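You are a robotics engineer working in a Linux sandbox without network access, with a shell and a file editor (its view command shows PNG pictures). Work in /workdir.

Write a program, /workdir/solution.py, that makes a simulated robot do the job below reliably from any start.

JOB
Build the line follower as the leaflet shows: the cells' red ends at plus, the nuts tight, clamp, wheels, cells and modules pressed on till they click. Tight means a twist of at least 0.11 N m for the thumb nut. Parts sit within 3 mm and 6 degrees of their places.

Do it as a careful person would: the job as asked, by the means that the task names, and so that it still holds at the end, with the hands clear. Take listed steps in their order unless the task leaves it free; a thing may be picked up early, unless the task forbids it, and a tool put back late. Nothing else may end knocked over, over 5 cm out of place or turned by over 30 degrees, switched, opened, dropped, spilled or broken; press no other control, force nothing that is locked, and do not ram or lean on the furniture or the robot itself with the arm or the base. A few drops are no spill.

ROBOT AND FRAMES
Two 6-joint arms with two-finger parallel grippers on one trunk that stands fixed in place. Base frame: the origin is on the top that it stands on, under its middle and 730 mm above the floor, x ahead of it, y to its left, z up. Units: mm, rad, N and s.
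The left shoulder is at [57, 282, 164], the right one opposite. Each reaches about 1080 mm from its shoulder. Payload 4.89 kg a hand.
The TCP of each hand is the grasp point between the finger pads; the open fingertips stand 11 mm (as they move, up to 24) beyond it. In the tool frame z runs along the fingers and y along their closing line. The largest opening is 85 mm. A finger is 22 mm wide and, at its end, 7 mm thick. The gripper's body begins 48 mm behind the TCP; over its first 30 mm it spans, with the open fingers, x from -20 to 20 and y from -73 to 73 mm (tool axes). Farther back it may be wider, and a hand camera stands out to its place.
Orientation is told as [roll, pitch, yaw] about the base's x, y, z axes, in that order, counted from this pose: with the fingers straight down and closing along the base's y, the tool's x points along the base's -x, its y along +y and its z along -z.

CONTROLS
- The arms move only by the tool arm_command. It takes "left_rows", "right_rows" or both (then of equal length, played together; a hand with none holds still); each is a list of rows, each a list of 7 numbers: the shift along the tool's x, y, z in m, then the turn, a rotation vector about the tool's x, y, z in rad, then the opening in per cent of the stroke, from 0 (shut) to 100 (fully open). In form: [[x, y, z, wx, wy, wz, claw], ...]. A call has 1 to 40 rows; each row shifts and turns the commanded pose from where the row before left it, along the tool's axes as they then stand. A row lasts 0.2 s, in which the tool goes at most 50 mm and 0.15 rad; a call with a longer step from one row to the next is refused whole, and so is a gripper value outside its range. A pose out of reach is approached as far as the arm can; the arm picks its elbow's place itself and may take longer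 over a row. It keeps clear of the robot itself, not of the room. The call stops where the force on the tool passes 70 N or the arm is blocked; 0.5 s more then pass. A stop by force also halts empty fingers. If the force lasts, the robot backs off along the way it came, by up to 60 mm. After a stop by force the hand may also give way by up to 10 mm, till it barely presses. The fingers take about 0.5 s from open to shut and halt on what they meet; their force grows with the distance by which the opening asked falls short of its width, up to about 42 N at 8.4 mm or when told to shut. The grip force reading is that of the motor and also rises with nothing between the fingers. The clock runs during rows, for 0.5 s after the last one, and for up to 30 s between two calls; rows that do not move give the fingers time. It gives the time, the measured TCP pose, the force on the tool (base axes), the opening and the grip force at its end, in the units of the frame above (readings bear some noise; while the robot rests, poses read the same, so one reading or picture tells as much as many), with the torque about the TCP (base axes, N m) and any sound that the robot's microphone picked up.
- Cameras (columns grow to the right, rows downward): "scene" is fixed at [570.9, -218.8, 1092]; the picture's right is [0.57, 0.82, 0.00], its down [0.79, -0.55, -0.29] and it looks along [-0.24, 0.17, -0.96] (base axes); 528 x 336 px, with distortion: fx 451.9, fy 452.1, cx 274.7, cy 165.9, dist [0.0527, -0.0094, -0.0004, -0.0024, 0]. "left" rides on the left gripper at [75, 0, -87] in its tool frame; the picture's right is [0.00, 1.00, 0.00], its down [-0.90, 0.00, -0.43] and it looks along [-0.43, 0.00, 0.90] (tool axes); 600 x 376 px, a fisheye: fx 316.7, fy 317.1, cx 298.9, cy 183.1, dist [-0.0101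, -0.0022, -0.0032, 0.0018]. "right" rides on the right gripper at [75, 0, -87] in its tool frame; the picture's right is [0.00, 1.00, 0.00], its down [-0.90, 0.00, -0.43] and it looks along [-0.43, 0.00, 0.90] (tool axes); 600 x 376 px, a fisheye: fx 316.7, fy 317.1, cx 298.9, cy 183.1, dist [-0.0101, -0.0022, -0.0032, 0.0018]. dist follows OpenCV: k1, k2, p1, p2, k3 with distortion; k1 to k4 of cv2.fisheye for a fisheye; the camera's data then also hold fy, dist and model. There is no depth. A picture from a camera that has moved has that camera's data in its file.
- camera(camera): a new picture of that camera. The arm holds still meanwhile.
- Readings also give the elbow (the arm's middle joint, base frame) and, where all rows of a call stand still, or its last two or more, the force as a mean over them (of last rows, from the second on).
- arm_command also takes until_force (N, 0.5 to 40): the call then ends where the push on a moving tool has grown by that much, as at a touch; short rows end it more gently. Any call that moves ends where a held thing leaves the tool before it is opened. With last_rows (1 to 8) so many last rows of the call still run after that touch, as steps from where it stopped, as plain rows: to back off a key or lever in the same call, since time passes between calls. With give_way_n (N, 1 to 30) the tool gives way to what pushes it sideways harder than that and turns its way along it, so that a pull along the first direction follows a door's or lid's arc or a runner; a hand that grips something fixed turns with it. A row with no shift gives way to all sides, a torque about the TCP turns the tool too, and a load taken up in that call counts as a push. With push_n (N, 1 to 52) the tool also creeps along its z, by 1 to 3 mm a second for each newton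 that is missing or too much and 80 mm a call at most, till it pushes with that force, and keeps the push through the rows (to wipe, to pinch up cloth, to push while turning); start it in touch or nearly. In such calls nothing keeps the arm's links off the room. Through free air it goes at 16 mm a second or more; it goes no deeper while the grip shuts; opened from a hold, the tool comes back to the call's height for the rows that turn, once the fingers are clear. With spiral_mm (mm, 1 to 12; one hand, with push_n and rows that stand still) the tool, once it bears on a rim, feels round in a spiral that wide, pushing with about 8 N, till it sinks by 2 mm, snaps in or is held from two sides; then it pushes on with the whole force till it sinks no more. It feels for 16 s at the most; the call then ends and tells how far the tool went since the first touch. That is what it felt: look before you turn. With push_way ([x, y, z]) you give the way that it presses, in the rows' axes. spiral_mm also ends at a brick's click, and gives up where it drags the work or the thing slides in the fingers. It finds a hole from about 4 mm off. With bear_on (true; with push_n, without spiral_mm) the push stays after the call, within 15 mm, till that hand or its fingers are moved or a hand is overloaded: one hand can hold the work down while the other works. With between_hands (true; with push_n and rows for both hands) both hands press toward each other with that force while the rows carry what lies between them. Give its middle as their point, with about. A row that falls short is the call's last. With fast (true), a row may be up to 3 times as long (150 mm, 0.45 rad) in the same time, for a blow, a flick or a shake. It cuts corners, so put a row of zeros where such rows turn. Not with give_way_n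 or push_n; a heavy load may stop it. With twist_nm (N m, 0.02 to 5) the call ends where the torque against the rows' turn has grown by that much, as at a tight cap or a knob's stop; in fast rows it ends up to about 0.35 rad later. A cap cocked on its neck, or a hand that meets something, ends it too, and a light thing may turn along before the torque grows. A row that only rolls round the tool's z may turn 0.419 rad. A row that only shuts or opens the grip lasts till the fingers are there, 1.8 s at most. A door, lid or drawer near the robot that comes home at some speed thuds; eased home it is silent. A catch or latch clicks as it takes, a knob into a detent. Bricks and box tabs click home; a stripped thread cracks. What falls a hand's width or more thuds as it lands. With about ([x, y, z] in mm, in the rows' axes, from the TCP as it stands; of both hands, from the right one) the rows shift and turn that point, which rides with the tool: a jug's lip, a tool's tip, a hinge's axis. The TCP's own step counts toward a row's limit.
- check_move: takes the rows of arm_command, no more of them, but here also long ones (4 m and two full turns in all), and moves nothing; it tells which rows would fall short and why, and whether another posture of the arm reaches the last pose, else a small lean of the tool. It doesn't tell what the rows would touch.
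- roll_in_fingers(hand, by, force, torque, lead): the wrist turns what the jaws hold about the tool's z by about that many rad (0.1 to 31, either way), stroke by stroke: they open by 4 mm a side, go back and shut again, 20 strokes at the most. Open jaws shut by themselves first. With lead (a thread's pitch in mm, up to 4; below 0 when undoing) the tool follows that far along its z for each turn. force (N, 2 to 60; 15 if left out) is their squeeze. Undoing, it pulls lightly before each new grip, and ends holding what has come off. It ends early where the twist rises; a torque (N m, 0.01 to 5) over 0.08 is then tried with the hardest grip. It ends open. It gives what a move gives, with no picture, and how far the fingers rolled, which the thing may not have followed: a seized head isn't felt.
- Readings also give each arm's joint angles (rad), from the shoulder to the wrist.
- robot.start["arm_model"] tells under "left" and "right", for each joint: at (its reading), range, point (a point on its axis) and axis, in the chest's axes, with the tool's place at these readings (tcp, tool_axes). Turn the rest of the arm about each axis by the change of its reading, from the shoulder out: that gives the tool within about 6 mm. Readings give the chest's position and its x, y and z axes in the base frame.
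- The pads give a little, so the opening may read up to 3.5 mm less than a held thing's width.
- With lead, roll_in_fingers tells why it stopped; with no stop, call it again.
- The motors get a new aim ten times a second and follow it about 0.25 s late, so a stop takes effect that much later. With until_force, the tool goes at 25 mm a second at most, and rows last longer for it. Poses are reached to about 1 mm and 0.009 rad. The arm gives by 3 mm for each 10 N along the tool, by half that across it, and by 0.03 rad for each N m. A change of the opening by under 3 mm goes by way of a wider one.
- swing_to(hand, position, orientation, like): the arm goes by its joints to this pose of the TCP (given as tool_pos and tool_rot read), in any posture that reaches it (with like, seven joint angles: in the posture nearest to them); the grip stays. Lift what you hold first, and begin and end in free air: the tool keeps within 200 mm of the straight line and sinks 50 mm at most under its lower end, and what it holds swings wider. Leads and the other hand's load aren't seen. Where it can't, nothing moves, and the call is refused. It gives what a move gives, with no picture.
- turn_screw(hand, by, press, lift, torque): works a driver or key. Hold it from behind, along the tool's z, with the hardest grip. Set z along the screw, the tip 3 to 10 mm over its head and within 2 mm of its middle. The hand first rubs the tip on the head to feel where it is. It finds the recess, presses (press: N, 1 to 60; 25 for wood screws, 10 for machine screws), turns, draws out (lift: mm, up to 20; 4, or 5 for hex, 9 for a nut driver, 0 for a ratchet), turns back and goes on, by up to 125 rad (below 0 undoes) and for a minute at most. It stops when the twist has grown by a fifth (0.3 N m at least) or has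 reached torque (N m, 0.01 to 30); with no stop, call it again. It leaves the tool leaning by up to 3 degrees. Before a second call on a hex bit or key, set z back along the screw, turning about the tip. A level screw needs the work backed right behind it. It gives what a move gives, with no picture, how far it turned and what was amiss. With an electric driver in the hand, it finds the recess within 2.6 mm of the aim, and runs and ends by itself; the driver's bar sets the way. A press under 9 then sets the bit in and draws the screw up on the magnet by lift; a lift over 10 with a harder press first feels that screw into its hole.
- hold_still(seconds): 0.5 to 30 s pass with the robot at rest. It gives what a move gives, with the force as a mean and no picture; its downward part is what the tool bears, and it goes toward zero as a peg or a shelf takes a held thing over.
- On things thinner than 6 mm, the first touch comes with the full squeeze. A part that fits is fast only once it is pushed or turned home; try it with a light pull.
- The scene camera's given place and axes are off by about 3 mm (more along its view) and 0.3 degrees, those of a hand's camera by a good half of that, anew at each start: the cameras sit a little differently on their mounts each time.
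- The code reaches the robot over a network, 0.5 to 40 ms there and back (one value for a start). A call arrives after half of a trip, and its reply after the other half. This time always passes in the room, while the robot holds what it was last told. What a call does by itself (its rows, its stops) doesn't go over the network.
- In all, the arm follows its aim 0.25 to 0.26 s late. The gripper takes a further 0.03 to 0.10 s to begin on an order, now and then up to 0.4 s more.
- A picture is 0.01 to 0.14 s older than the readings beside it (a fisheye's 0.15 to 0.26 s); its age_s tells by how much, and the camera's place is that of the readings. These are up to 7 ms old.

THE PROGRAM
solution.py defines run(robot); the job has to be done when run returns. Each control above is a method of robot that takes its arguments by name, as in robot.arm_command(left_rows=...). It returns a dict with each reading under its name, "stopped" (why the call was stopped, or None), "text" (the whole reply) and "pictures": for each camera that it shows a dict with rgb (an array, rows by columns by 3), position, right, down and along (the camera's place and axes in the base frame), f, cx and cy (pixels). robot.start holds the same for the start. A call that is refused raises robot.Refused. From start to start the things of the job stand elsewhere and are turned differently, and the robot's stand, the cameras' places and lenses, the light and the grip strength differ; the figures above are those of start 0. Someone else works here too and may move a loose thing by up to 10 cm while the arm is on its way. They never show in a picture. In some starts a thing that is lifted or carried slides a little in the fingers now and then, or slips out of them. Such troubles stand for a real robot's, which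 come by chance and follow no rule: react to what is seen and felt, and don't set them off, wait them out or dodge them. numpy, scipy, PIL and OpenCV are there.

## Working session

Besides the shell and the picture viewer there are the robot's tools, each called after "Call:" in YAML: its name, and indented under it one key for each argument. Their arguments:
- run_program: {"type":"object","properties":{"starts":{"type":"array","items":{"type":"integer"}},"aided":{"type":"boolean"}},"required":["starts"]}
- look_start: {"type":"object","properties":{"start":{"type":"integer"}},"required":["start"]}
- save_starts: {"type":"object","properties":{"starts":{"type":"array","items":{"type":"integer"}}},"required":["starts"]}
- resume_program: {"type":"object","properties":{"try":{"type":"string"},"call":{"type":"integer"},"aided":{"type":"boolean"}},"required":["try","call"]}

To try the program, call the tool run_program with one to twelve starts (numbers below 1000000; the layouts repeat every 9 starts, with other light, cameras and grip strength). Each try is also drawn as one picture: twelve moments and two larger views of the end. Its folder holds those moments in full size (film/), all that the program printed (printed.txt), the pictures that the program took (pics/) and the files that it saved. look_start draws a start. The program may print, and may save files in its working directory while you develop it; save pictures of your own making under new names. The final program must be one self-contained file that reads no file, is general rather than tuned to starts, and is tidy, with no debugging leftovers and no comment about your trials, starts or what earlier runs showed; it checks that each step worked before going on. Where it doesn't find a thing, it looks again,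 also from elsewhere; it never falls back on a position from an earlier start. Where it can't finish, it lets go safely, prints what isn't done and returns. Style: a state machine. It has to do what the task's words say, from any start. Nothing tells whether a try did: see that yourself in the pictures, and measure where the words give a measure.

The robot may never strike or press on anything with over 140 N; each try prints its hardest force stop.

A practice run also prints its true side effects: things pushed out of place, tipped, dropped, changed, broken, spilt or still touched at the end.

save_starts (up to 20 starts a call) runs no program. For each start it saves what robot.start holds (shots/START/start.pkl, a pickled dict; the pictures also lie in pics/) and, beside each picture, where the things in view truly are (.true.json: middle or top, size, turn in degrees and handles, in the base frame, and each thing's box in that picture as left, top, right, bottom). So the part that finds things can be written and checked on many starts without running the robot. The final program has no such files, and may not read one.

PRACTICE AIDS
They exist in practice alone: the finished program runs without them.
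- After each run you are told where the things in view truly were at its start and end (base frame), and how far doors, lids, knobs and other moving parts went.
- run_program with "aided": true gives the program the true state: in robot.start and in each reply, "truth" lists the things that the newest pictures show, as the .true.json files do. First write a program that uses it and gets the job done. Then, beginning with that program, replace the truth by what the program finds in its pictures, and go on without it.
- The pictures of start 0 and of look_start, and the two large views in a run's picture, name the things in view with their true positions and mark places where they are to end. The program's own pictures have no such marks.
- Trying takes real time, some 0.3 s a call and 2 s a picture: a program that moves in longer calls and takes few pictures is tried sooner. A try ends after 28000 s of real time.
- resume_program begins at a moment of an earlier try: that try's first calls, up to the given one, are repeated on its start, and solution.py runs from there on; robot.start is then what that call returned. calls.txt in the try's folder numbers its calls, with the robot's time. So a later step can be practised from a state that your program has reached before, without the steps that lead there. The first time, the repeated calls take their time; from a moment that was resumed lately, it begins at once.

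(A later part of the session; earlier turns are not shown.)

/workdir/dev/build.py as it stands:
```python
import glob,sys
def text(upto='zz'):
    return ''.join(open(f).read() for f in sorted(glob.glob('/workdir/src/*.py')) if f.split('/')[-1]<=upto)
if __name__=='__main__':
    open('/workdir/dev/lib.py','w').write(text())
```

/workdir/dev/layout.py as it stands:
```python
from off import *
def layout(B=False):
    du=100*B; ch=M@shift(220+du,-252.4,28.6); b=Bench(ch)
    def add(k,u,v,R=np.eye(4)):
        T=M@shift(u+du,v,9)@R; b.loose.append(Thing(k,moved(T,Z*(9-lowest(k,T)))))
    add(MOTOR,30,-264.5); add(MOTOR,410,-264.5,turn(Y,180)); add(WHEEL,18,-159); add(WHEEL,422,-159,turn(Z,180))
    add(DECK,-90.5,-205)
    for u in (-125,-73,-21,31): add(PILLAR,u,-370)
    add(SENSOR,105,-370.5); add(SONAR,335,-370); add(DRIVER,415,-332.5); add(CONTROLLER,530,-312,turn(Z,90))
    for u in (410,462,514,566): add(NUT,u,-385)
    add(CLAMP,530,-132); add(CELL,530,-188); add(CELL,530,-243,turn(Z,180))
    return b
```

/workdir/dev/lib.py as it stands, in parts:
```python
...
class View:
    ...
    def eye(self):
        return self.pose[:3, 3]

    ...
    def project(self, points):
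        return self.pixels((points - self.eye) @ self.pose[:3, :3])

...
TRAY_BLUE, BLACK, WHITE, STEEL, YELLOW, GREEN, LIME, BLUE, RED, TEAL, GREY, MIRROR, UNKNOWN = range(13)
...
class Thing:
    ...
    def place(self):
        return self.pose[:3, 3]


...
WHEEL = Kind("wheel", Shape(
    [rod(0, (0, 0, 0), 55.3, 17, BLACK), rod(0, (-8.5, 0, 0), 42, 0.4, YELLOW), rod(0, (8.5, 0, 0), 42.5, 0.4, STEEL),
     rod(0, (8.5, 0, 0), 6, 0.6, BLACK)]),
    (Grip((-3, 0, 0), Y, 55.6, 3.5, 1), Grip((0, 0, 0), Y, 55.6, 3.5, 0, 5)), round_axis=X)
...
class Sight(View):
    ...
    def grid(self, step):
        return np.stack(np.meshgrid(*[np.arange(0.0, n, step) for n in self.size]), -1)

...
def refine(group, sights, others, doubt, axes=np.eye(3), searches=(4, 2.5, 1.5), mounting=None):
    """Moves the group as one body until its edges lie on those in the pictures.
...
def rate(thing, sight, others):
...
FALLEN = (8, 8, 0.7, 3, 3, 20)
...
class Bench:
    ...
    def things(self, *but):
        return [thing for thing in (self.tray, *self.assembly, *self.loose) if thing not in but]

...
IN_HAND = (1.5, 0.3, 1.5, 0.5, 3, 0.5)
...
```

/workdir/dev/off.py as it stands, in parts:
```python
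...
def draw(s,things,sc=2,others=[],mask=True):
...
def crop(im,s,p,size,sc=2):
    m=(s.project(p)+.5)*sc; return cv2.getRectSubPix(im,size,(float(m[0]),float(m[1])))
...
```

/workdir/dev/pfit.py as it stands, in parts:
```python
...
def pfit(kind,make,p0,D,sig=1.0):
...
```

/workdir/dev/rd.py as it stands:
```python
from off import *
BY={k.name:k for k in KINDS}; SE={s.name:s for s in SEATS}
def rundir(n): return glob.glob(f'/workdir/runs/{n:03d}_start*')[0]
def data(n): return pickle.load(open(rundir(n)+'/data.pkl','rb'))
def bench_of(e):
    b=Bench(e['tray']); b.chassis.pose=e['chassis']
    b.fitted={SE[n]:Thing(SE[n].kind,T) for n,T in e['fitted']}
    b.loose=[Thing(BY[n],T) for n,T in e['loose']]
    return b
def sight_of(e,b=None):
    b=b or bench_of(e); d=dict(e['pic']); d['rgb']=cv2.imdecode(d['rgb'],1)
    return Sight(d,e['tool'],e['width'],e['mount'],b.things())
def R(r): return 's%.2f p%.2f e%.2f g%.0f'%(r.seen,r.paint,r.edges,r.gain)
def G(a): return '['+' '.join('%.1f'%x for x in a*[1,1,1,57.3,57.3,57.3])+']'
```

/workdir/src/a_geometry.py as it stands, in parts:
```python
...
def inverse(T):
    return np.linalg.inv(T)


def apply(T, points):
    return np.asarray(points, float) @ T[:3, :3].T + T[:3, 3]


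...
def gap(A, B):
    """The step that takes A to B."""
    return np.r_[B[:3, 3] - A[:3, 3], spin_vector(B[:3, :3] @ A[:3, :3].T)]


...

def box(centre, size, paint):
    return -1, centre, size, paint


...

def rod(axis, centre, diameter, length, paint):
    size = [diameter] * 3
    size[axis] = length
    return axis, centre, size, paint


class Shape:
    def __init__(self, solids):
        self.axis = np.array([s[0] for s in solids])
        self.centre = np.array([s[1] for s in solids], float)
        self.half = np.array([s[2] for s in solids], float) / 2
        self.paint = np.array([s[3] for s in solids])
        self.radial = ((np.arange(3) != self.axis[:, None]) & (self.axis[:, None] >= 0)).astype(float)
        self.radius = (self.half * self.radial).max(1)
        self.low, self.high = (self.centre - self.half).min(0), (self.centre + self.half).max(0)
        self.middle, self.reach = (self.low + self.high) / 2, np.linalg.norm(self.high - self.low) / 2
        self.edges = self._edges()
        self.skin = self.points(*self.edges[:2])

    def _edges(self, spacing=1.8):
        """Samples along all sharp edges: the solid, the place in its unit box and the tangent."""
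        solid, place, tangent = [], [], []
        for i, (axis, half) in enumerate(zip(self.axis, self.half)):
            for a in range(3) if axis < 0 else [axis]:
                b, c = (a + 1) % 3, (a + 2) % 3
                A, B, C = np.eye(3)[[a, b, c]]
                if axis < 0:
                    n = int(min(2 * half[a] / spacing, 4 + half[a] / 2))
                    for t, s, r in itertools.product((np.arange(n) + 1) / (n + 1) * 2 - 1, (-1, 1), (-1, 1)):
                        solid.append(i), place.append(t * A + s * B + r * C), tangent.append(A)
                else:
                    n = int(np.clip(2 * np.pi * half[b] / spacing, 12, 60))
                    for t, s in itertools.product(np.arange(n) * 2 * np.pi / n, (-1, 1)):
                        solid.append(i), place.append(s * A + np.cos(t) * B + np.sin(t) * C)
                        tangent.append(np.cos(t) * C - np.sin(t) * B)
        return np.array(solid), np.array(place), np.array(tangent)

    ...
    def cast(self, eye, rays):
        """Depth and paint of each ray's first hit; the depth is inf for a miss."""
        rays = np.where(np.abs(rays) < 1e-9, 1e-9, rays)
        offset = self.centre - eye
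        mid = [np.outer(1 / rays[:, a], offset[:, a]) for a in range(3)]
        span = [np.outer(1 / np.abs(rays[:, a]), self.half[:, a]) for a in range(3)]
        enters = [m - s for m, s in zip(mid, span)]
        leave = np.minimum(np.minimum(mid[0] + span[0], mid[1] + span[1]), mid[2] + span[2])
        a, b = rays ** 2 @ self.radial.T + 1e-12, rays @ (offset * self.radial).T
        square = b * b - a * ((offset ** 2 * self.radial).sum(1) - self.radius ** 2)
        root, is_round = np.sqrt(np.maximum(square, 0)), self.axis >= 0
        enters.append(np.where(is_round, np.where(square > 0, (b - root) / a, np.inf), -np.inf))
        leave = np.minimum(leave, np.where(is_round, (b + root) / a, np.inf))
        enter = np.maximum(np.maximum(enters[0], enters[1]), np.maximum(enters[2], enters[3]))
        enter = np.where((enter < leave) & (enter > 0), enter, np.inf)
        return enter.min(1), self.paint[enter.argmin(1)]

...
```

View /workdir/v/a.png

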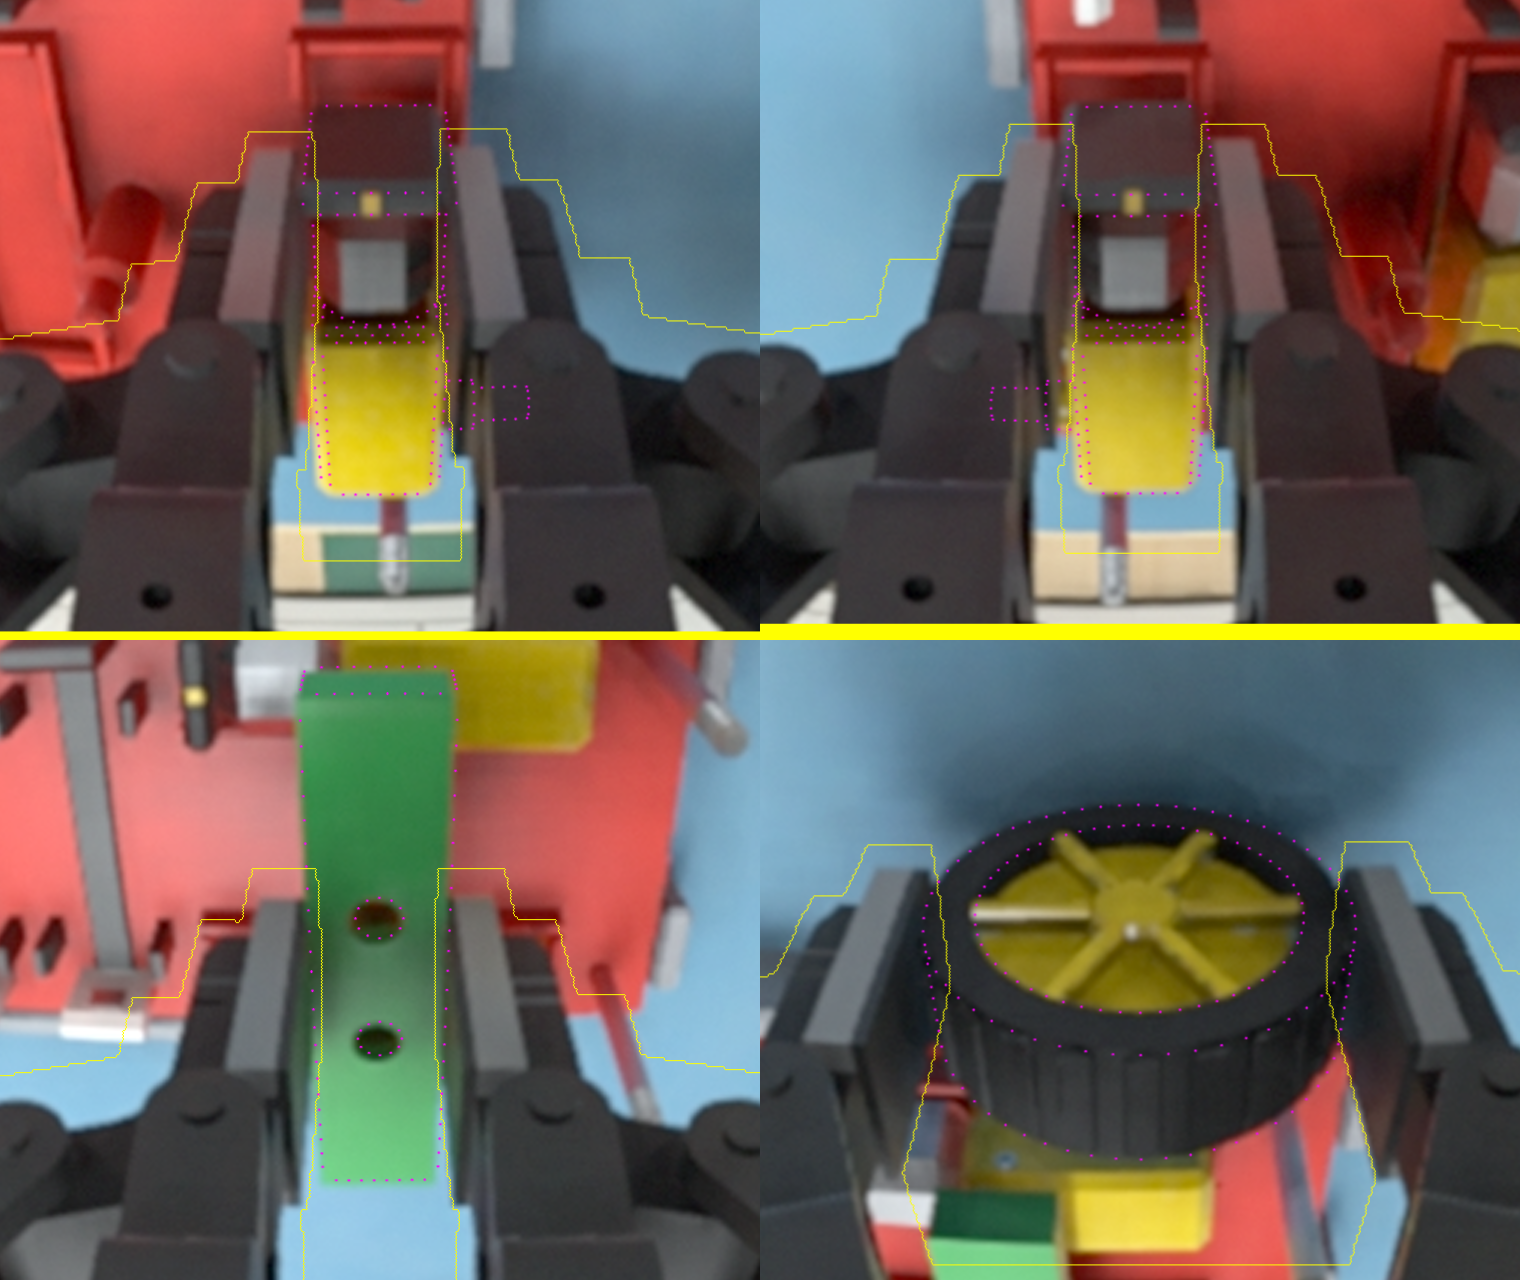

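View /workdir/runs/018_start1/film/11_204s.png

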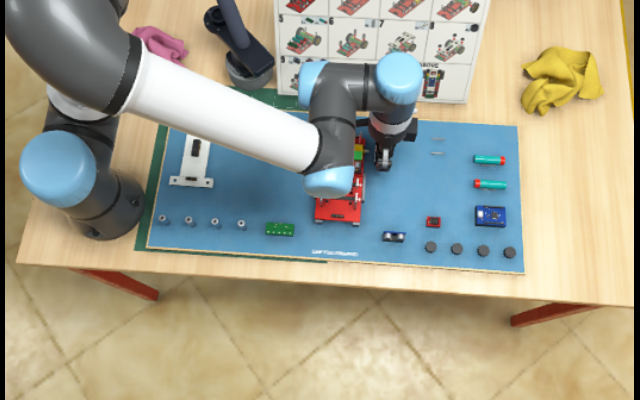

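```bash
cd /workdir/dev; cat pfit.py; cat > t14.py <<'EOF'
from rd import *
d=data(18); ims=[]
for i,e in enumerate(d['S']):
    print(i,e['state'],e['seat'],end='; ')
def cr(i,p,sc=3,sz=(500,420)):
    e=d['S'][i]; b=bench_of(e); s=sight_of(e,b); return crop(draw(s,[],sc,mask=False),s,apply(M,p),sz,sc)
ims=[cr(24,(18,-159,37)),cr(26,(165,-194,40)),cr(27,(423,-159,37)),cr(14,(31,-264,20)),cr(16,(188,-213,40)),cr(23,(220,-213,50))]
grid(ims,3)
EOF
OMP_NUM_THREADS=1 python t14.py
```

```text
from layout import *
from scipy.optimize import least_squares
def data():
    b=layout(1); m=np.load('m2.npy'); out=[(b,[sight(f,b.things(),m) for f in pics(7)])]
    for t in b.loose: t.pose=moved(t.pose,M[:3,:3]@[-.8,-.4,0])
    for s in (1,3,5,8):
        c,S=load(17,s); b=layout(s%9 in (2,5)); b.tray.pose=b.chassis.pose=c.chassis.pose; out.append((b,S))
    return out
def views(th,S,d=260): return [s for s in S if s.sees(s.project(apply(th.pose,th.kind.shape.skin[::7]))).mean()>.8 and np.linalg.norm(s.eye-th.place)<d]
def pfit(kind,make,p0,D,sig=1.0):
    names=list(p0); p=np.array([p0[k] for k in names],float); P0=p.copy()
    mk=lambda p: Shape(make(**dict(zip(names,p))))
    for search in (3,2,1.5,1.5):
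        kind.shape=mk(p); obs=[]
        for b,S in D:
            for th in b.loose:
                if th.kind is kind:
                    V=views(th,S)
                    if len(V)<2: continue
                    th.pose=moved(th.pose,Z*(b.ground-lowest(kind,th.pose)))
                    refine([th],V,b.things(th),np.array(doubt_at_rest(th))*[1,1,.1,1,1,1],searches=(search,))
                    obs.append((th,[(s,s.edges(th,b.things(th),search)) for s in V]))
        def res(x):
            sh=mk(x[:len(p)]); r=[(x[:len(p)]-P0)/sig*.5]
            for i,(th,E) in enumerate(obs):
                d=x[len(p)+2*i:][:2]; T=moved(th.pose,np.r_[d,0])
                for s,(sp,_,px,n,w,_) in E:
                    if len(w): r.append(((s.project(apply(T,sh.points(sp[:,0].astype(int),sp[:,1:])))-px)*n).sum(1)*np.sqrt(w))
            return np.concatenate(r)
        o=least_squares(res,np.r_[p,np.zeros(2*len(obs))],loss='cauchy',f_scale=.6,max_nfev=8,diff_step=None); p=o.x[:len(p)]
        for i,(th,E) in enumerate(obs): th.pose=moved(th.pose,np.r_[o.x[len(p)+2*i:][:2],0])
    kind.shape=mk(p)
    print(kind.name,dict(zip(names,p.round(2).tolist())),'rms %.2f'%np.median(np.abs(o.fun)),'edges %.2f'%np.mean([rate(th,s,[]).edges for th,E in obs for s,_ in E]))
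    print('   ',[tuple((Mi@th.pose)[:2,3].round(1).tolist()) for th,_ in obs][:10])
if __name__=='__main__':
    D=data()
    pfit(CELL,lambda d,a,b,c:[rod(0,((b-a)/2,0,0),d,a+b,TEAL),rod(0,((b+a)/2,0,0),d,a-b,RED),rod(0,(0,0,0),c,65,STEEL)],dict(d=18.2,a=31.5,b=21.5,c=8),D)
    pfit(NUT,lambda d,z0,z1:[rod(2,(0,0,(z0+z1)/2),d,z1-z0,BLACK),rod(2,(0,0,-4),12,6,BLACK)],dict(d=21.8,z0=-3.5,z1=7),D)
    pfit(CONTROLLER,lambda w,l,zb,uw,u0,u1,uz,cy,cw,rx,rw,r0,r1,rz:[box((0,0,(zb-1.6-11)/2),(w,l,zb-1.6+11),BLACK),box((0,0,zb-.8),(w,l,1.6),BLUE),box((0,(u0+u1)/2,(zb+uz)/2),(uw,u1-u0,uz-zb),STEEL),box((0,cy,zb+.7),(cw,cw,1.4),BLACK)]+[box((k*rx,(r0+r1)/2,(zb+rz)/2),(rw,r1-r0,rz-zb),BLACK) for k in BOTH],dict(w=40,l=58,zb=4,uw=12,u0=18.5,u1=29.5,uz=9,cy=-7,cw=12,rx=17.3,rw=3,r0=-25.5,r1=16.5,rz=9.5),D)
    pfit(PILLAR,lambda d,h,e:[rod(2,(0,0,0),d,35.8,MIRROR),rod(2,(0,0,0),d-.2,36,STEEL),rod(2,(0,0,0),h,36.2,BLACK)],dict(d=13.6,h=5.5,e=0),D)
    pfit(SONAR,lambda w,d,h,by,bt,bw,top,ex,ed,e0,ez:[box((0,0,-15.5+h/2),(w,d,h),BLACK),box((0,by,(top-15.5+h)/2),(bw,bt,top+15.5-h),BLUE)]+[rod(1,(k*ex,(e0+by)/2,ez),ed,by-e0,STEEL) for k in BOTH],dict(w=40,d=13,h=10,by=2.75,bt=3.1,bw=43.6,top=15.5,ex=12.5,ed=15.6,e0=-7.85,ez=7),D)
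    pfit(WHEEL,lambda d,w,y,g:[rod(0,(0,0,0),d,w,BLACK),rod(0,(-w/2,0,0),y,.4,YELLOW),rod(0,(w/2,0,0),g,.4,STEEL),rod(0,(w/2,0,0),6,.6,BLACK)],dict(d=56,w=17,y=43,g=43),D)
    pfit(MOTOR,lambda w,h,y0,y1,cd,e,sy,sl:bevelled((0,(y0+y1)/2,0),(w,y1-y0,h),1.5,YELLOW)+[rod(1,(0,-17,0),cd,20,STEEL),box((0,(e-27)/2,0),(w,-27-e,h),BLACK),rod(0,(-12.1,sy,0),8,5.4,YELLOW),rod(0,((-14.7-sl)/2,sy,0),5.4,sl-14.7,WHITE)],dict(w=18.8,h=22,y0=-7,y1=30.4,cd=18,e=-30.4,sy=19,sl=24.3),D)
0 find_kit first motor; 1 calibrate first motor; 2 calibrate first motor; 3 calibrate first motor; 4 calibrate first motor; 5 calibrate first motor; 6 calibrate first motor; 7 survey first motor; 8 survey first motor; 9 survey first motor; 10 survey first motor; 11 survey first motor; 12 survey first motor; 13 survey first motor; 14 approach first motor; 15 carry first motor; 16 inspect first motor; 17 approach second motor; 18 approach second motor; 19 carry second motor; 20 inspect second motor; 21 approach clamp; 22 carry clamp; 23 inspect clamp; 24 approach first wheel; 25 carry first wheel; 26 inspect first wheel; 27 approach second wheel; 
```

View /workdir/v/a.png

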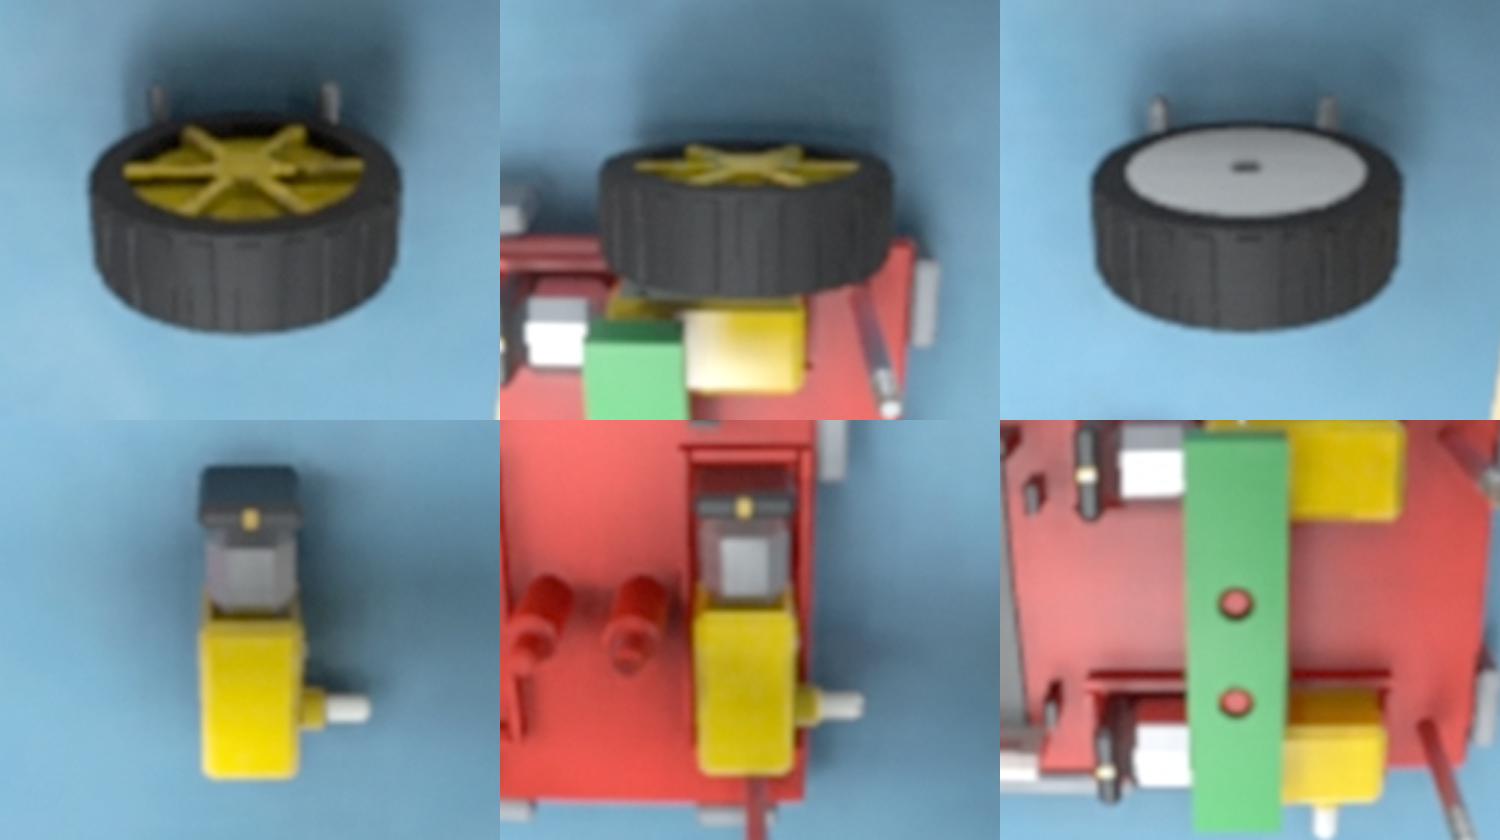

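```bash
cd /workdir/dev; cat > t15.py <<'EOF'
from rd import *
d=data(18)
for i,tr in d['TR']:
    if i in (15,25):
        print(i,type(tr), tr if not isinstance(tr,dict) else tr.keys())
EOF
python t15.py | cut -c1-1800; cat layout.py
```

```text
15 <class 'list'> [{'name': 'drive motor', 'centre': [279.0, -22.0, 53.0], 'size': [61.0, 22.0, 34.0], 'yaw': 136.0, 'tilt': 89, 'foot_top_z': [42.0, 65.0]}, {'name': 'drive motor', 'centre': [482.0, 108.0, 20.0], 'size': [61.0, 22.0, 34.0], 'yaw': 135.0, 'tilt': 90, 'foot_top_z': [9.0, 31.0]}, {'name': 'top deck', 'centre': [81.0, -209.0, 17.0], 'size': [90.0, 168.0, 15.0], 'yaw': 45.0, 'tilt': 0, 'foot_top_z': [9.0, 24.0]}, {'name': 'deck pillar', 'centre': [173.0, -350.0, 27.0], 'size': [14.0, 14.0, 36.0], 'yaw': 45.0, 'tilt': 0, 'foot_top_z': [9.0, 45.0]}, {'name': 'deck pillar', 'centre': [210.0, -313.0, 27.0], 'size': [14.0, 14.0, 36.0], 'yaw': 45.0, 'tilt': 0, 'foot_top_z': [9.0, 45.0]}, {'name': 'deck pillar', 'centre': [247.0, -276.0, 27.0], 'size': [14.0, 14.0, 36.0], 'yaw': 45.0, 'tilt': 0, 'foot_top_z': [9.0, 45.0]}, {'name': 'deck pillar', 'centre': [284.0, -240.0, 27.0], 'size': [14.0, 14.0, 36.0], 'yaw': 45.0, 'tilt': 0, 'foot_top_z': [9.0, 45.0]}, {'name': 'motor clamp', 'centre': [468.0, 281.0, 14.0], 'size': [80.0, 18.0, 10.0], 'yaw': 45.0, 'tilt': 0, 'foot_top_z': [9.0, 19.0]}, {'name': 'drive wheel', 'centre': [125.0, -100.0, 37.0], 'size': [56.0, 56.0, 18.0], 'yaw': 135.0, 'tilt': 87, 'foot_top_z': [8.0, 66.0]}, {'name': 'drive wheel', 'centre': [411.0, 186.0, 37.0], 'size': [56.0, 56.0, 18.0], 'yaw': 135.0, 'tilt': 87, 'foot_top_z': [8.0, 66.0]}, {'name': 'robot cell', 'centre': [508.0, 242.0, 18.0], 'size': [65.0, 18.0, 18.0], 'yaw': 45.0, 'tilt': 0, 'foot_top_z': [9.0, 27.0]}, {'name': 'robot cell', 'centre':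 [547.0, 203.0, 18.0], 'size': [65.0, 18.0, 18.0], 'yaw': -135.0, 'tilt': 0, 'foot_top_z': [9.0, 27.0]}, {'name': 'line sensor', 'centre': [336.0, -187.0, 15.0], 'size': [56.0, 24.0, 13.0], 'yaw': 45.0, 'tilt': 0, 'foot_top_z': [9.0, 22.0]}, 
25 <class 'list'> [{'name': 'drive motor', 'centre': [279.0, -24.0, 39.0], 'size': [61.0, 22.0, 34.0], 'yaw': 135.0, 'tilt': 90, 'foot_top_z': [28.0, 50.0]}, {'name': 'drive motor', 'centre': [335.0, 31.0, 39.0], 'size': [61.0, 22.0, 34.0], 'yaw': 135.0, 'tilt': 90, 'foot_top_z': [28.0, 50.0]}, {'name': 'top deck', 'centre': [81.0, -209.0, 17.0], 'size': [90.0, 168.0, 15.0], 'yaw': 45.0, 'tilt': 0, 'foot_top_z': [9.0, 24.0]}, {'name': 'deck pillar', 'centre': [173.0, -350.0, 27.0], 'size': [14.0, 14.0, 36.0], 'yaw': 45.0, 'tilt': 0, 'foot_top_z': [9.0, 45.0]}, {'name': 'deck pillar', 'centre': [210.0, -313.0, 27.0], 'size': [14.0, 14.0, 36.0], 'yaw': 45.0, 'tilt': 0, 'foot_top_z': [9.0, 45.0]}, {'name': 'deck pillar', 'centre': [247.0, -276.0, 27.0], 'size': [14.0, 14.0, 36.0], 'yaw': 45.0, 'tilt': 0, 'foot_top_z': [9.0, 45.0]}, {'name': 'deck pillar', 'centre': [284.0, -240.0, 27.0], 'size': [14.0, 14.0, 36.0], 'yaw': 45.0, 'tilt': 0, 'foot_top_z': [9.0, 45.0]}, {'name': 'motor clamp', 'centre': [307.0, 3.0, 56.0], 'size': [80.0, 18.0, 10.0], 'yaw': 45.0, 'tilt': 0, 'foot_top_z': [51.0, 61.0]}, {'name': 'drive wheel', 'centre': [242.0, -33.0, 38.0], 'size': [56.0, 56.0, 18.0], 'yaw': 135.0, 'tilt': 89, 'foot_top_z': [9.0, 66.0]}, {'name': 'drive wheel', 'centre': [411.0, 186.0, 37.0], 'size': [56.0, 56.0, 18.0], 'yaw': 135.0, 'tilt': 87, 'foot_top_z': [8.0, 66.0]}, {'name': 'robot cell', 'centre': [508.0, 242.0, 18.0], 'size': [65.0, 18.0, 18.0], 'yaw': 45.0, 'tilt': 0, 'foot_top_z': [9.0, 27.0]}, {'name': 'robot cell', 'centre': [547.0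, 203.0, 18.0], 'size': [65.0, 18.0, 18.0], 'yaw': -135.0, 'tilt': 0, 'foot_top_z': [9.0, 27.0]}, {'name': 'line sensor', 'centre': [336.0, -187.0, 15.0], 'size': [56.0, 24.0, 13.0], 'yaw': 45.0, 'tilt': 0, 'foot_top_z': [9.0, 22.0]}, {'
from off import *
def layout(B=False):
    du=100*B; ch=M@shift(220+du,-252.4,28.6); b=Bench(ch)
    def add(k,u,v,R=np.eye(4)):
        T=M@shift(u+du,v,9)@R; b.loose.append(Thing(k,moved(T,Z*(9-lowest(k,T)))))
    add(MOTOR,30,-264.5); add(MOTOR,410,-264.5,turn(Y,180)); add(WHEEL,18,-159); add(WHEEL,422,-159,turn(Z,180))
    add(DECK,-90.5,-205)
    for u in (-125,-73,-21,31): add(PILLAR,u,-370)
    add(SENSOR,105,-370.5); add(SONAR,335,-370); add(DRIVER,415,-332.5); add(CONTROLLER,530,-312,turn(Z,90))
    for u in (410,462,514,566): add(NUT,u,-385)
    add(CLAMP,530,-132); add(CELL,530,-188); add(CELL,530,-243,turn(Z,180))
    return b
```

```bash
cd /workdir; python - <<'EOF'
import re
p='src/a_geometry.py'; s=open(p).read()
s=s.replace('''def box(centre, size, paint):
    return -1, centre, size, paint
''','''def box(centre, size, paint):
    return -1, centre, size, paint, 0
''')
s=s.replace('''def rod(axis, centre, diameter, length, paint):
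    size = [diameter] * 3
    size[axis] = length
    return axis, centre, size, paint
''','''def rod(axis, centre, diameter, length, paint, bore=0):
    size = [diameter] * 3
    size[axis] = length
    return axis, centre, size, paint, bore
''')
s=s.replace('''        self.paint = np.array([s[3] for s in solids])
''','''        self.paint, self.bore = np.array([s[3] for s in solids]), np.array([s[4] for s in solids]) / 2
''')
s=s.replace('''                    n = int(np.clip(2 * np.pi * half[b] / spacing, 12, 60))
                    for t, s in itertools.product(np.arange(n) * 2 * np.pi / n, (-1, 1)):
                        solid.append(i), place.append(s * A + np.cos(t) * B + np.sin(t) * C)
''','''                    n = int(np.clip(2 * np.pi * half[b] / spacing, 12, 60))
                    radii = [1, self.bore[i] / half[b]] if self.bore[i] else [1]
                    for t, s, r in itertools.product(np.arange(n) * 2 * np.pi / n, (-1, 1), radii):
                        solid.append(i), place.append(s * A + r * (np.cos(t) * B + np.sin(t) * C))
''')
s=s.replace('''        enter = np.where((enter < leave) & (enter > 0), enter, np.inf)
''','''        if self.bore.any():
            root = np.sqrt(np.maximum(square - a * (self.radius ** 2 - self.bore ** 2), 0)) * (self.bore > 0)
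            enter = np.where(np.abs(a * enter - b) < root, (b + root) / a, enter)
        enter = np.where((enter < leave) & (enter > 0), enter, np.inf)
''')
open(p,'w').write(s)
EOF
python dev/build.py; cd dev; cat > t16.py <<'EOF'
from pfit import *
import rd
D=data()
d=rd.data(18); e=d['S'][14]; b=rd.bench_of(e); D.append((b,[rd.sight_of(d['S'][i]) for i in (7,8,9,10,11,12,13,14,24,27)]))
pfit(WHEEL,lambda d,w,y,g,dep:[rod(0,(0,0,0),d,w,BLACK,y),rod(0,(dep/2,0,0),y+1,w-dep-.4,YELLOW),rod(0,(w/2,0,0),g,.4,STEEL),rod(0,(w/2,0,0),6,.6,BLACK)],dict(d=55.5,w=17.5,y=43,g=43,dep=4),D)
ims=[]
for i,p in ((24,None),(25,None),(27,None)):
    e=d['S'][i]; b=rd.bench_of(e); s=rd.sight_of(e,b)
    t=Thing(WHEEL,e['tool']@e['held'][1]) if e['held'] else min([t for t in b.loose if t.kind is WHEEL],key=lambda t:np.linalg.norm(t.place-s.eye))
    T=t.pose
    refine([t],[s],b.things(t),IN_HAND if e['held'] else FALLEN,e['tool'][:3,:3] if e['held'] else np.eye(3),(8,5,2.5,1.5)); print(rd.G(gap(inverse(e['tool'])@T,inverse(e['tool'])@t.pose)),rd.R(rate(t,s,b.things(t))))
    ims.append(crop(draw(s,[t],3,b.things(t)),s,t.place,(520,440),3))
grid(ims,3)
EOF
OMP_NUM_THREADS=1 python t16.py
```

```text
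wheel {'d': 54.5, 'w': 17.54, 'y': 43.0, 'g': 42.58, 'dep': 4.0} rms 0.21 edges 0.83
    [(116.6, -159.9), (521.9, -159.8), (423.9, -159.6), (18.3, -159.7)]
[0.4 -0.4 -0.2 -0.0 -0.7 -0.2] s1.00 p0.90 e0.77 g16326
[0.5 -0.2 -0.2 -0.0 -0.4 0.0] s0.96 p0.94 e0.63 g36217
[-0.2 -0.0 0.3 0.0 -0.4 0.2] s1.00 p0.98 e0.90 g17763
```

View /workdir/v/a.png

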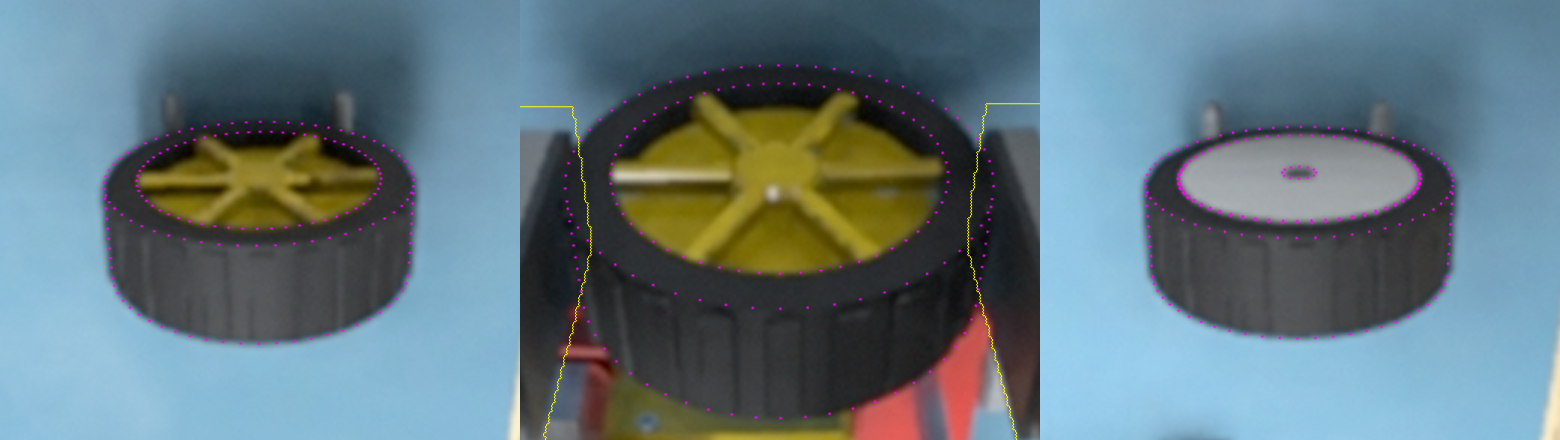

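```bash
cd /workdir/dev; cat > t14.py <<'EOF'
from rd import *
d=data(18); e=d['S'][14]; b=bench_of(e); s=sight_of(e,b)
t=[t for t in b.loose if t.kind is SENSOR][0]
print(s.light, s.at(s.rgb,s.project(t.place+Z*6)))
cv2.imwrite('/workdir/v/a.png',draw(s,[],2,mask=False))
EOF
OMP_NUM_THREADS=1 python t14.py
```

```text
[1.25 1.1  1.03] [241. 255. 253.]
```

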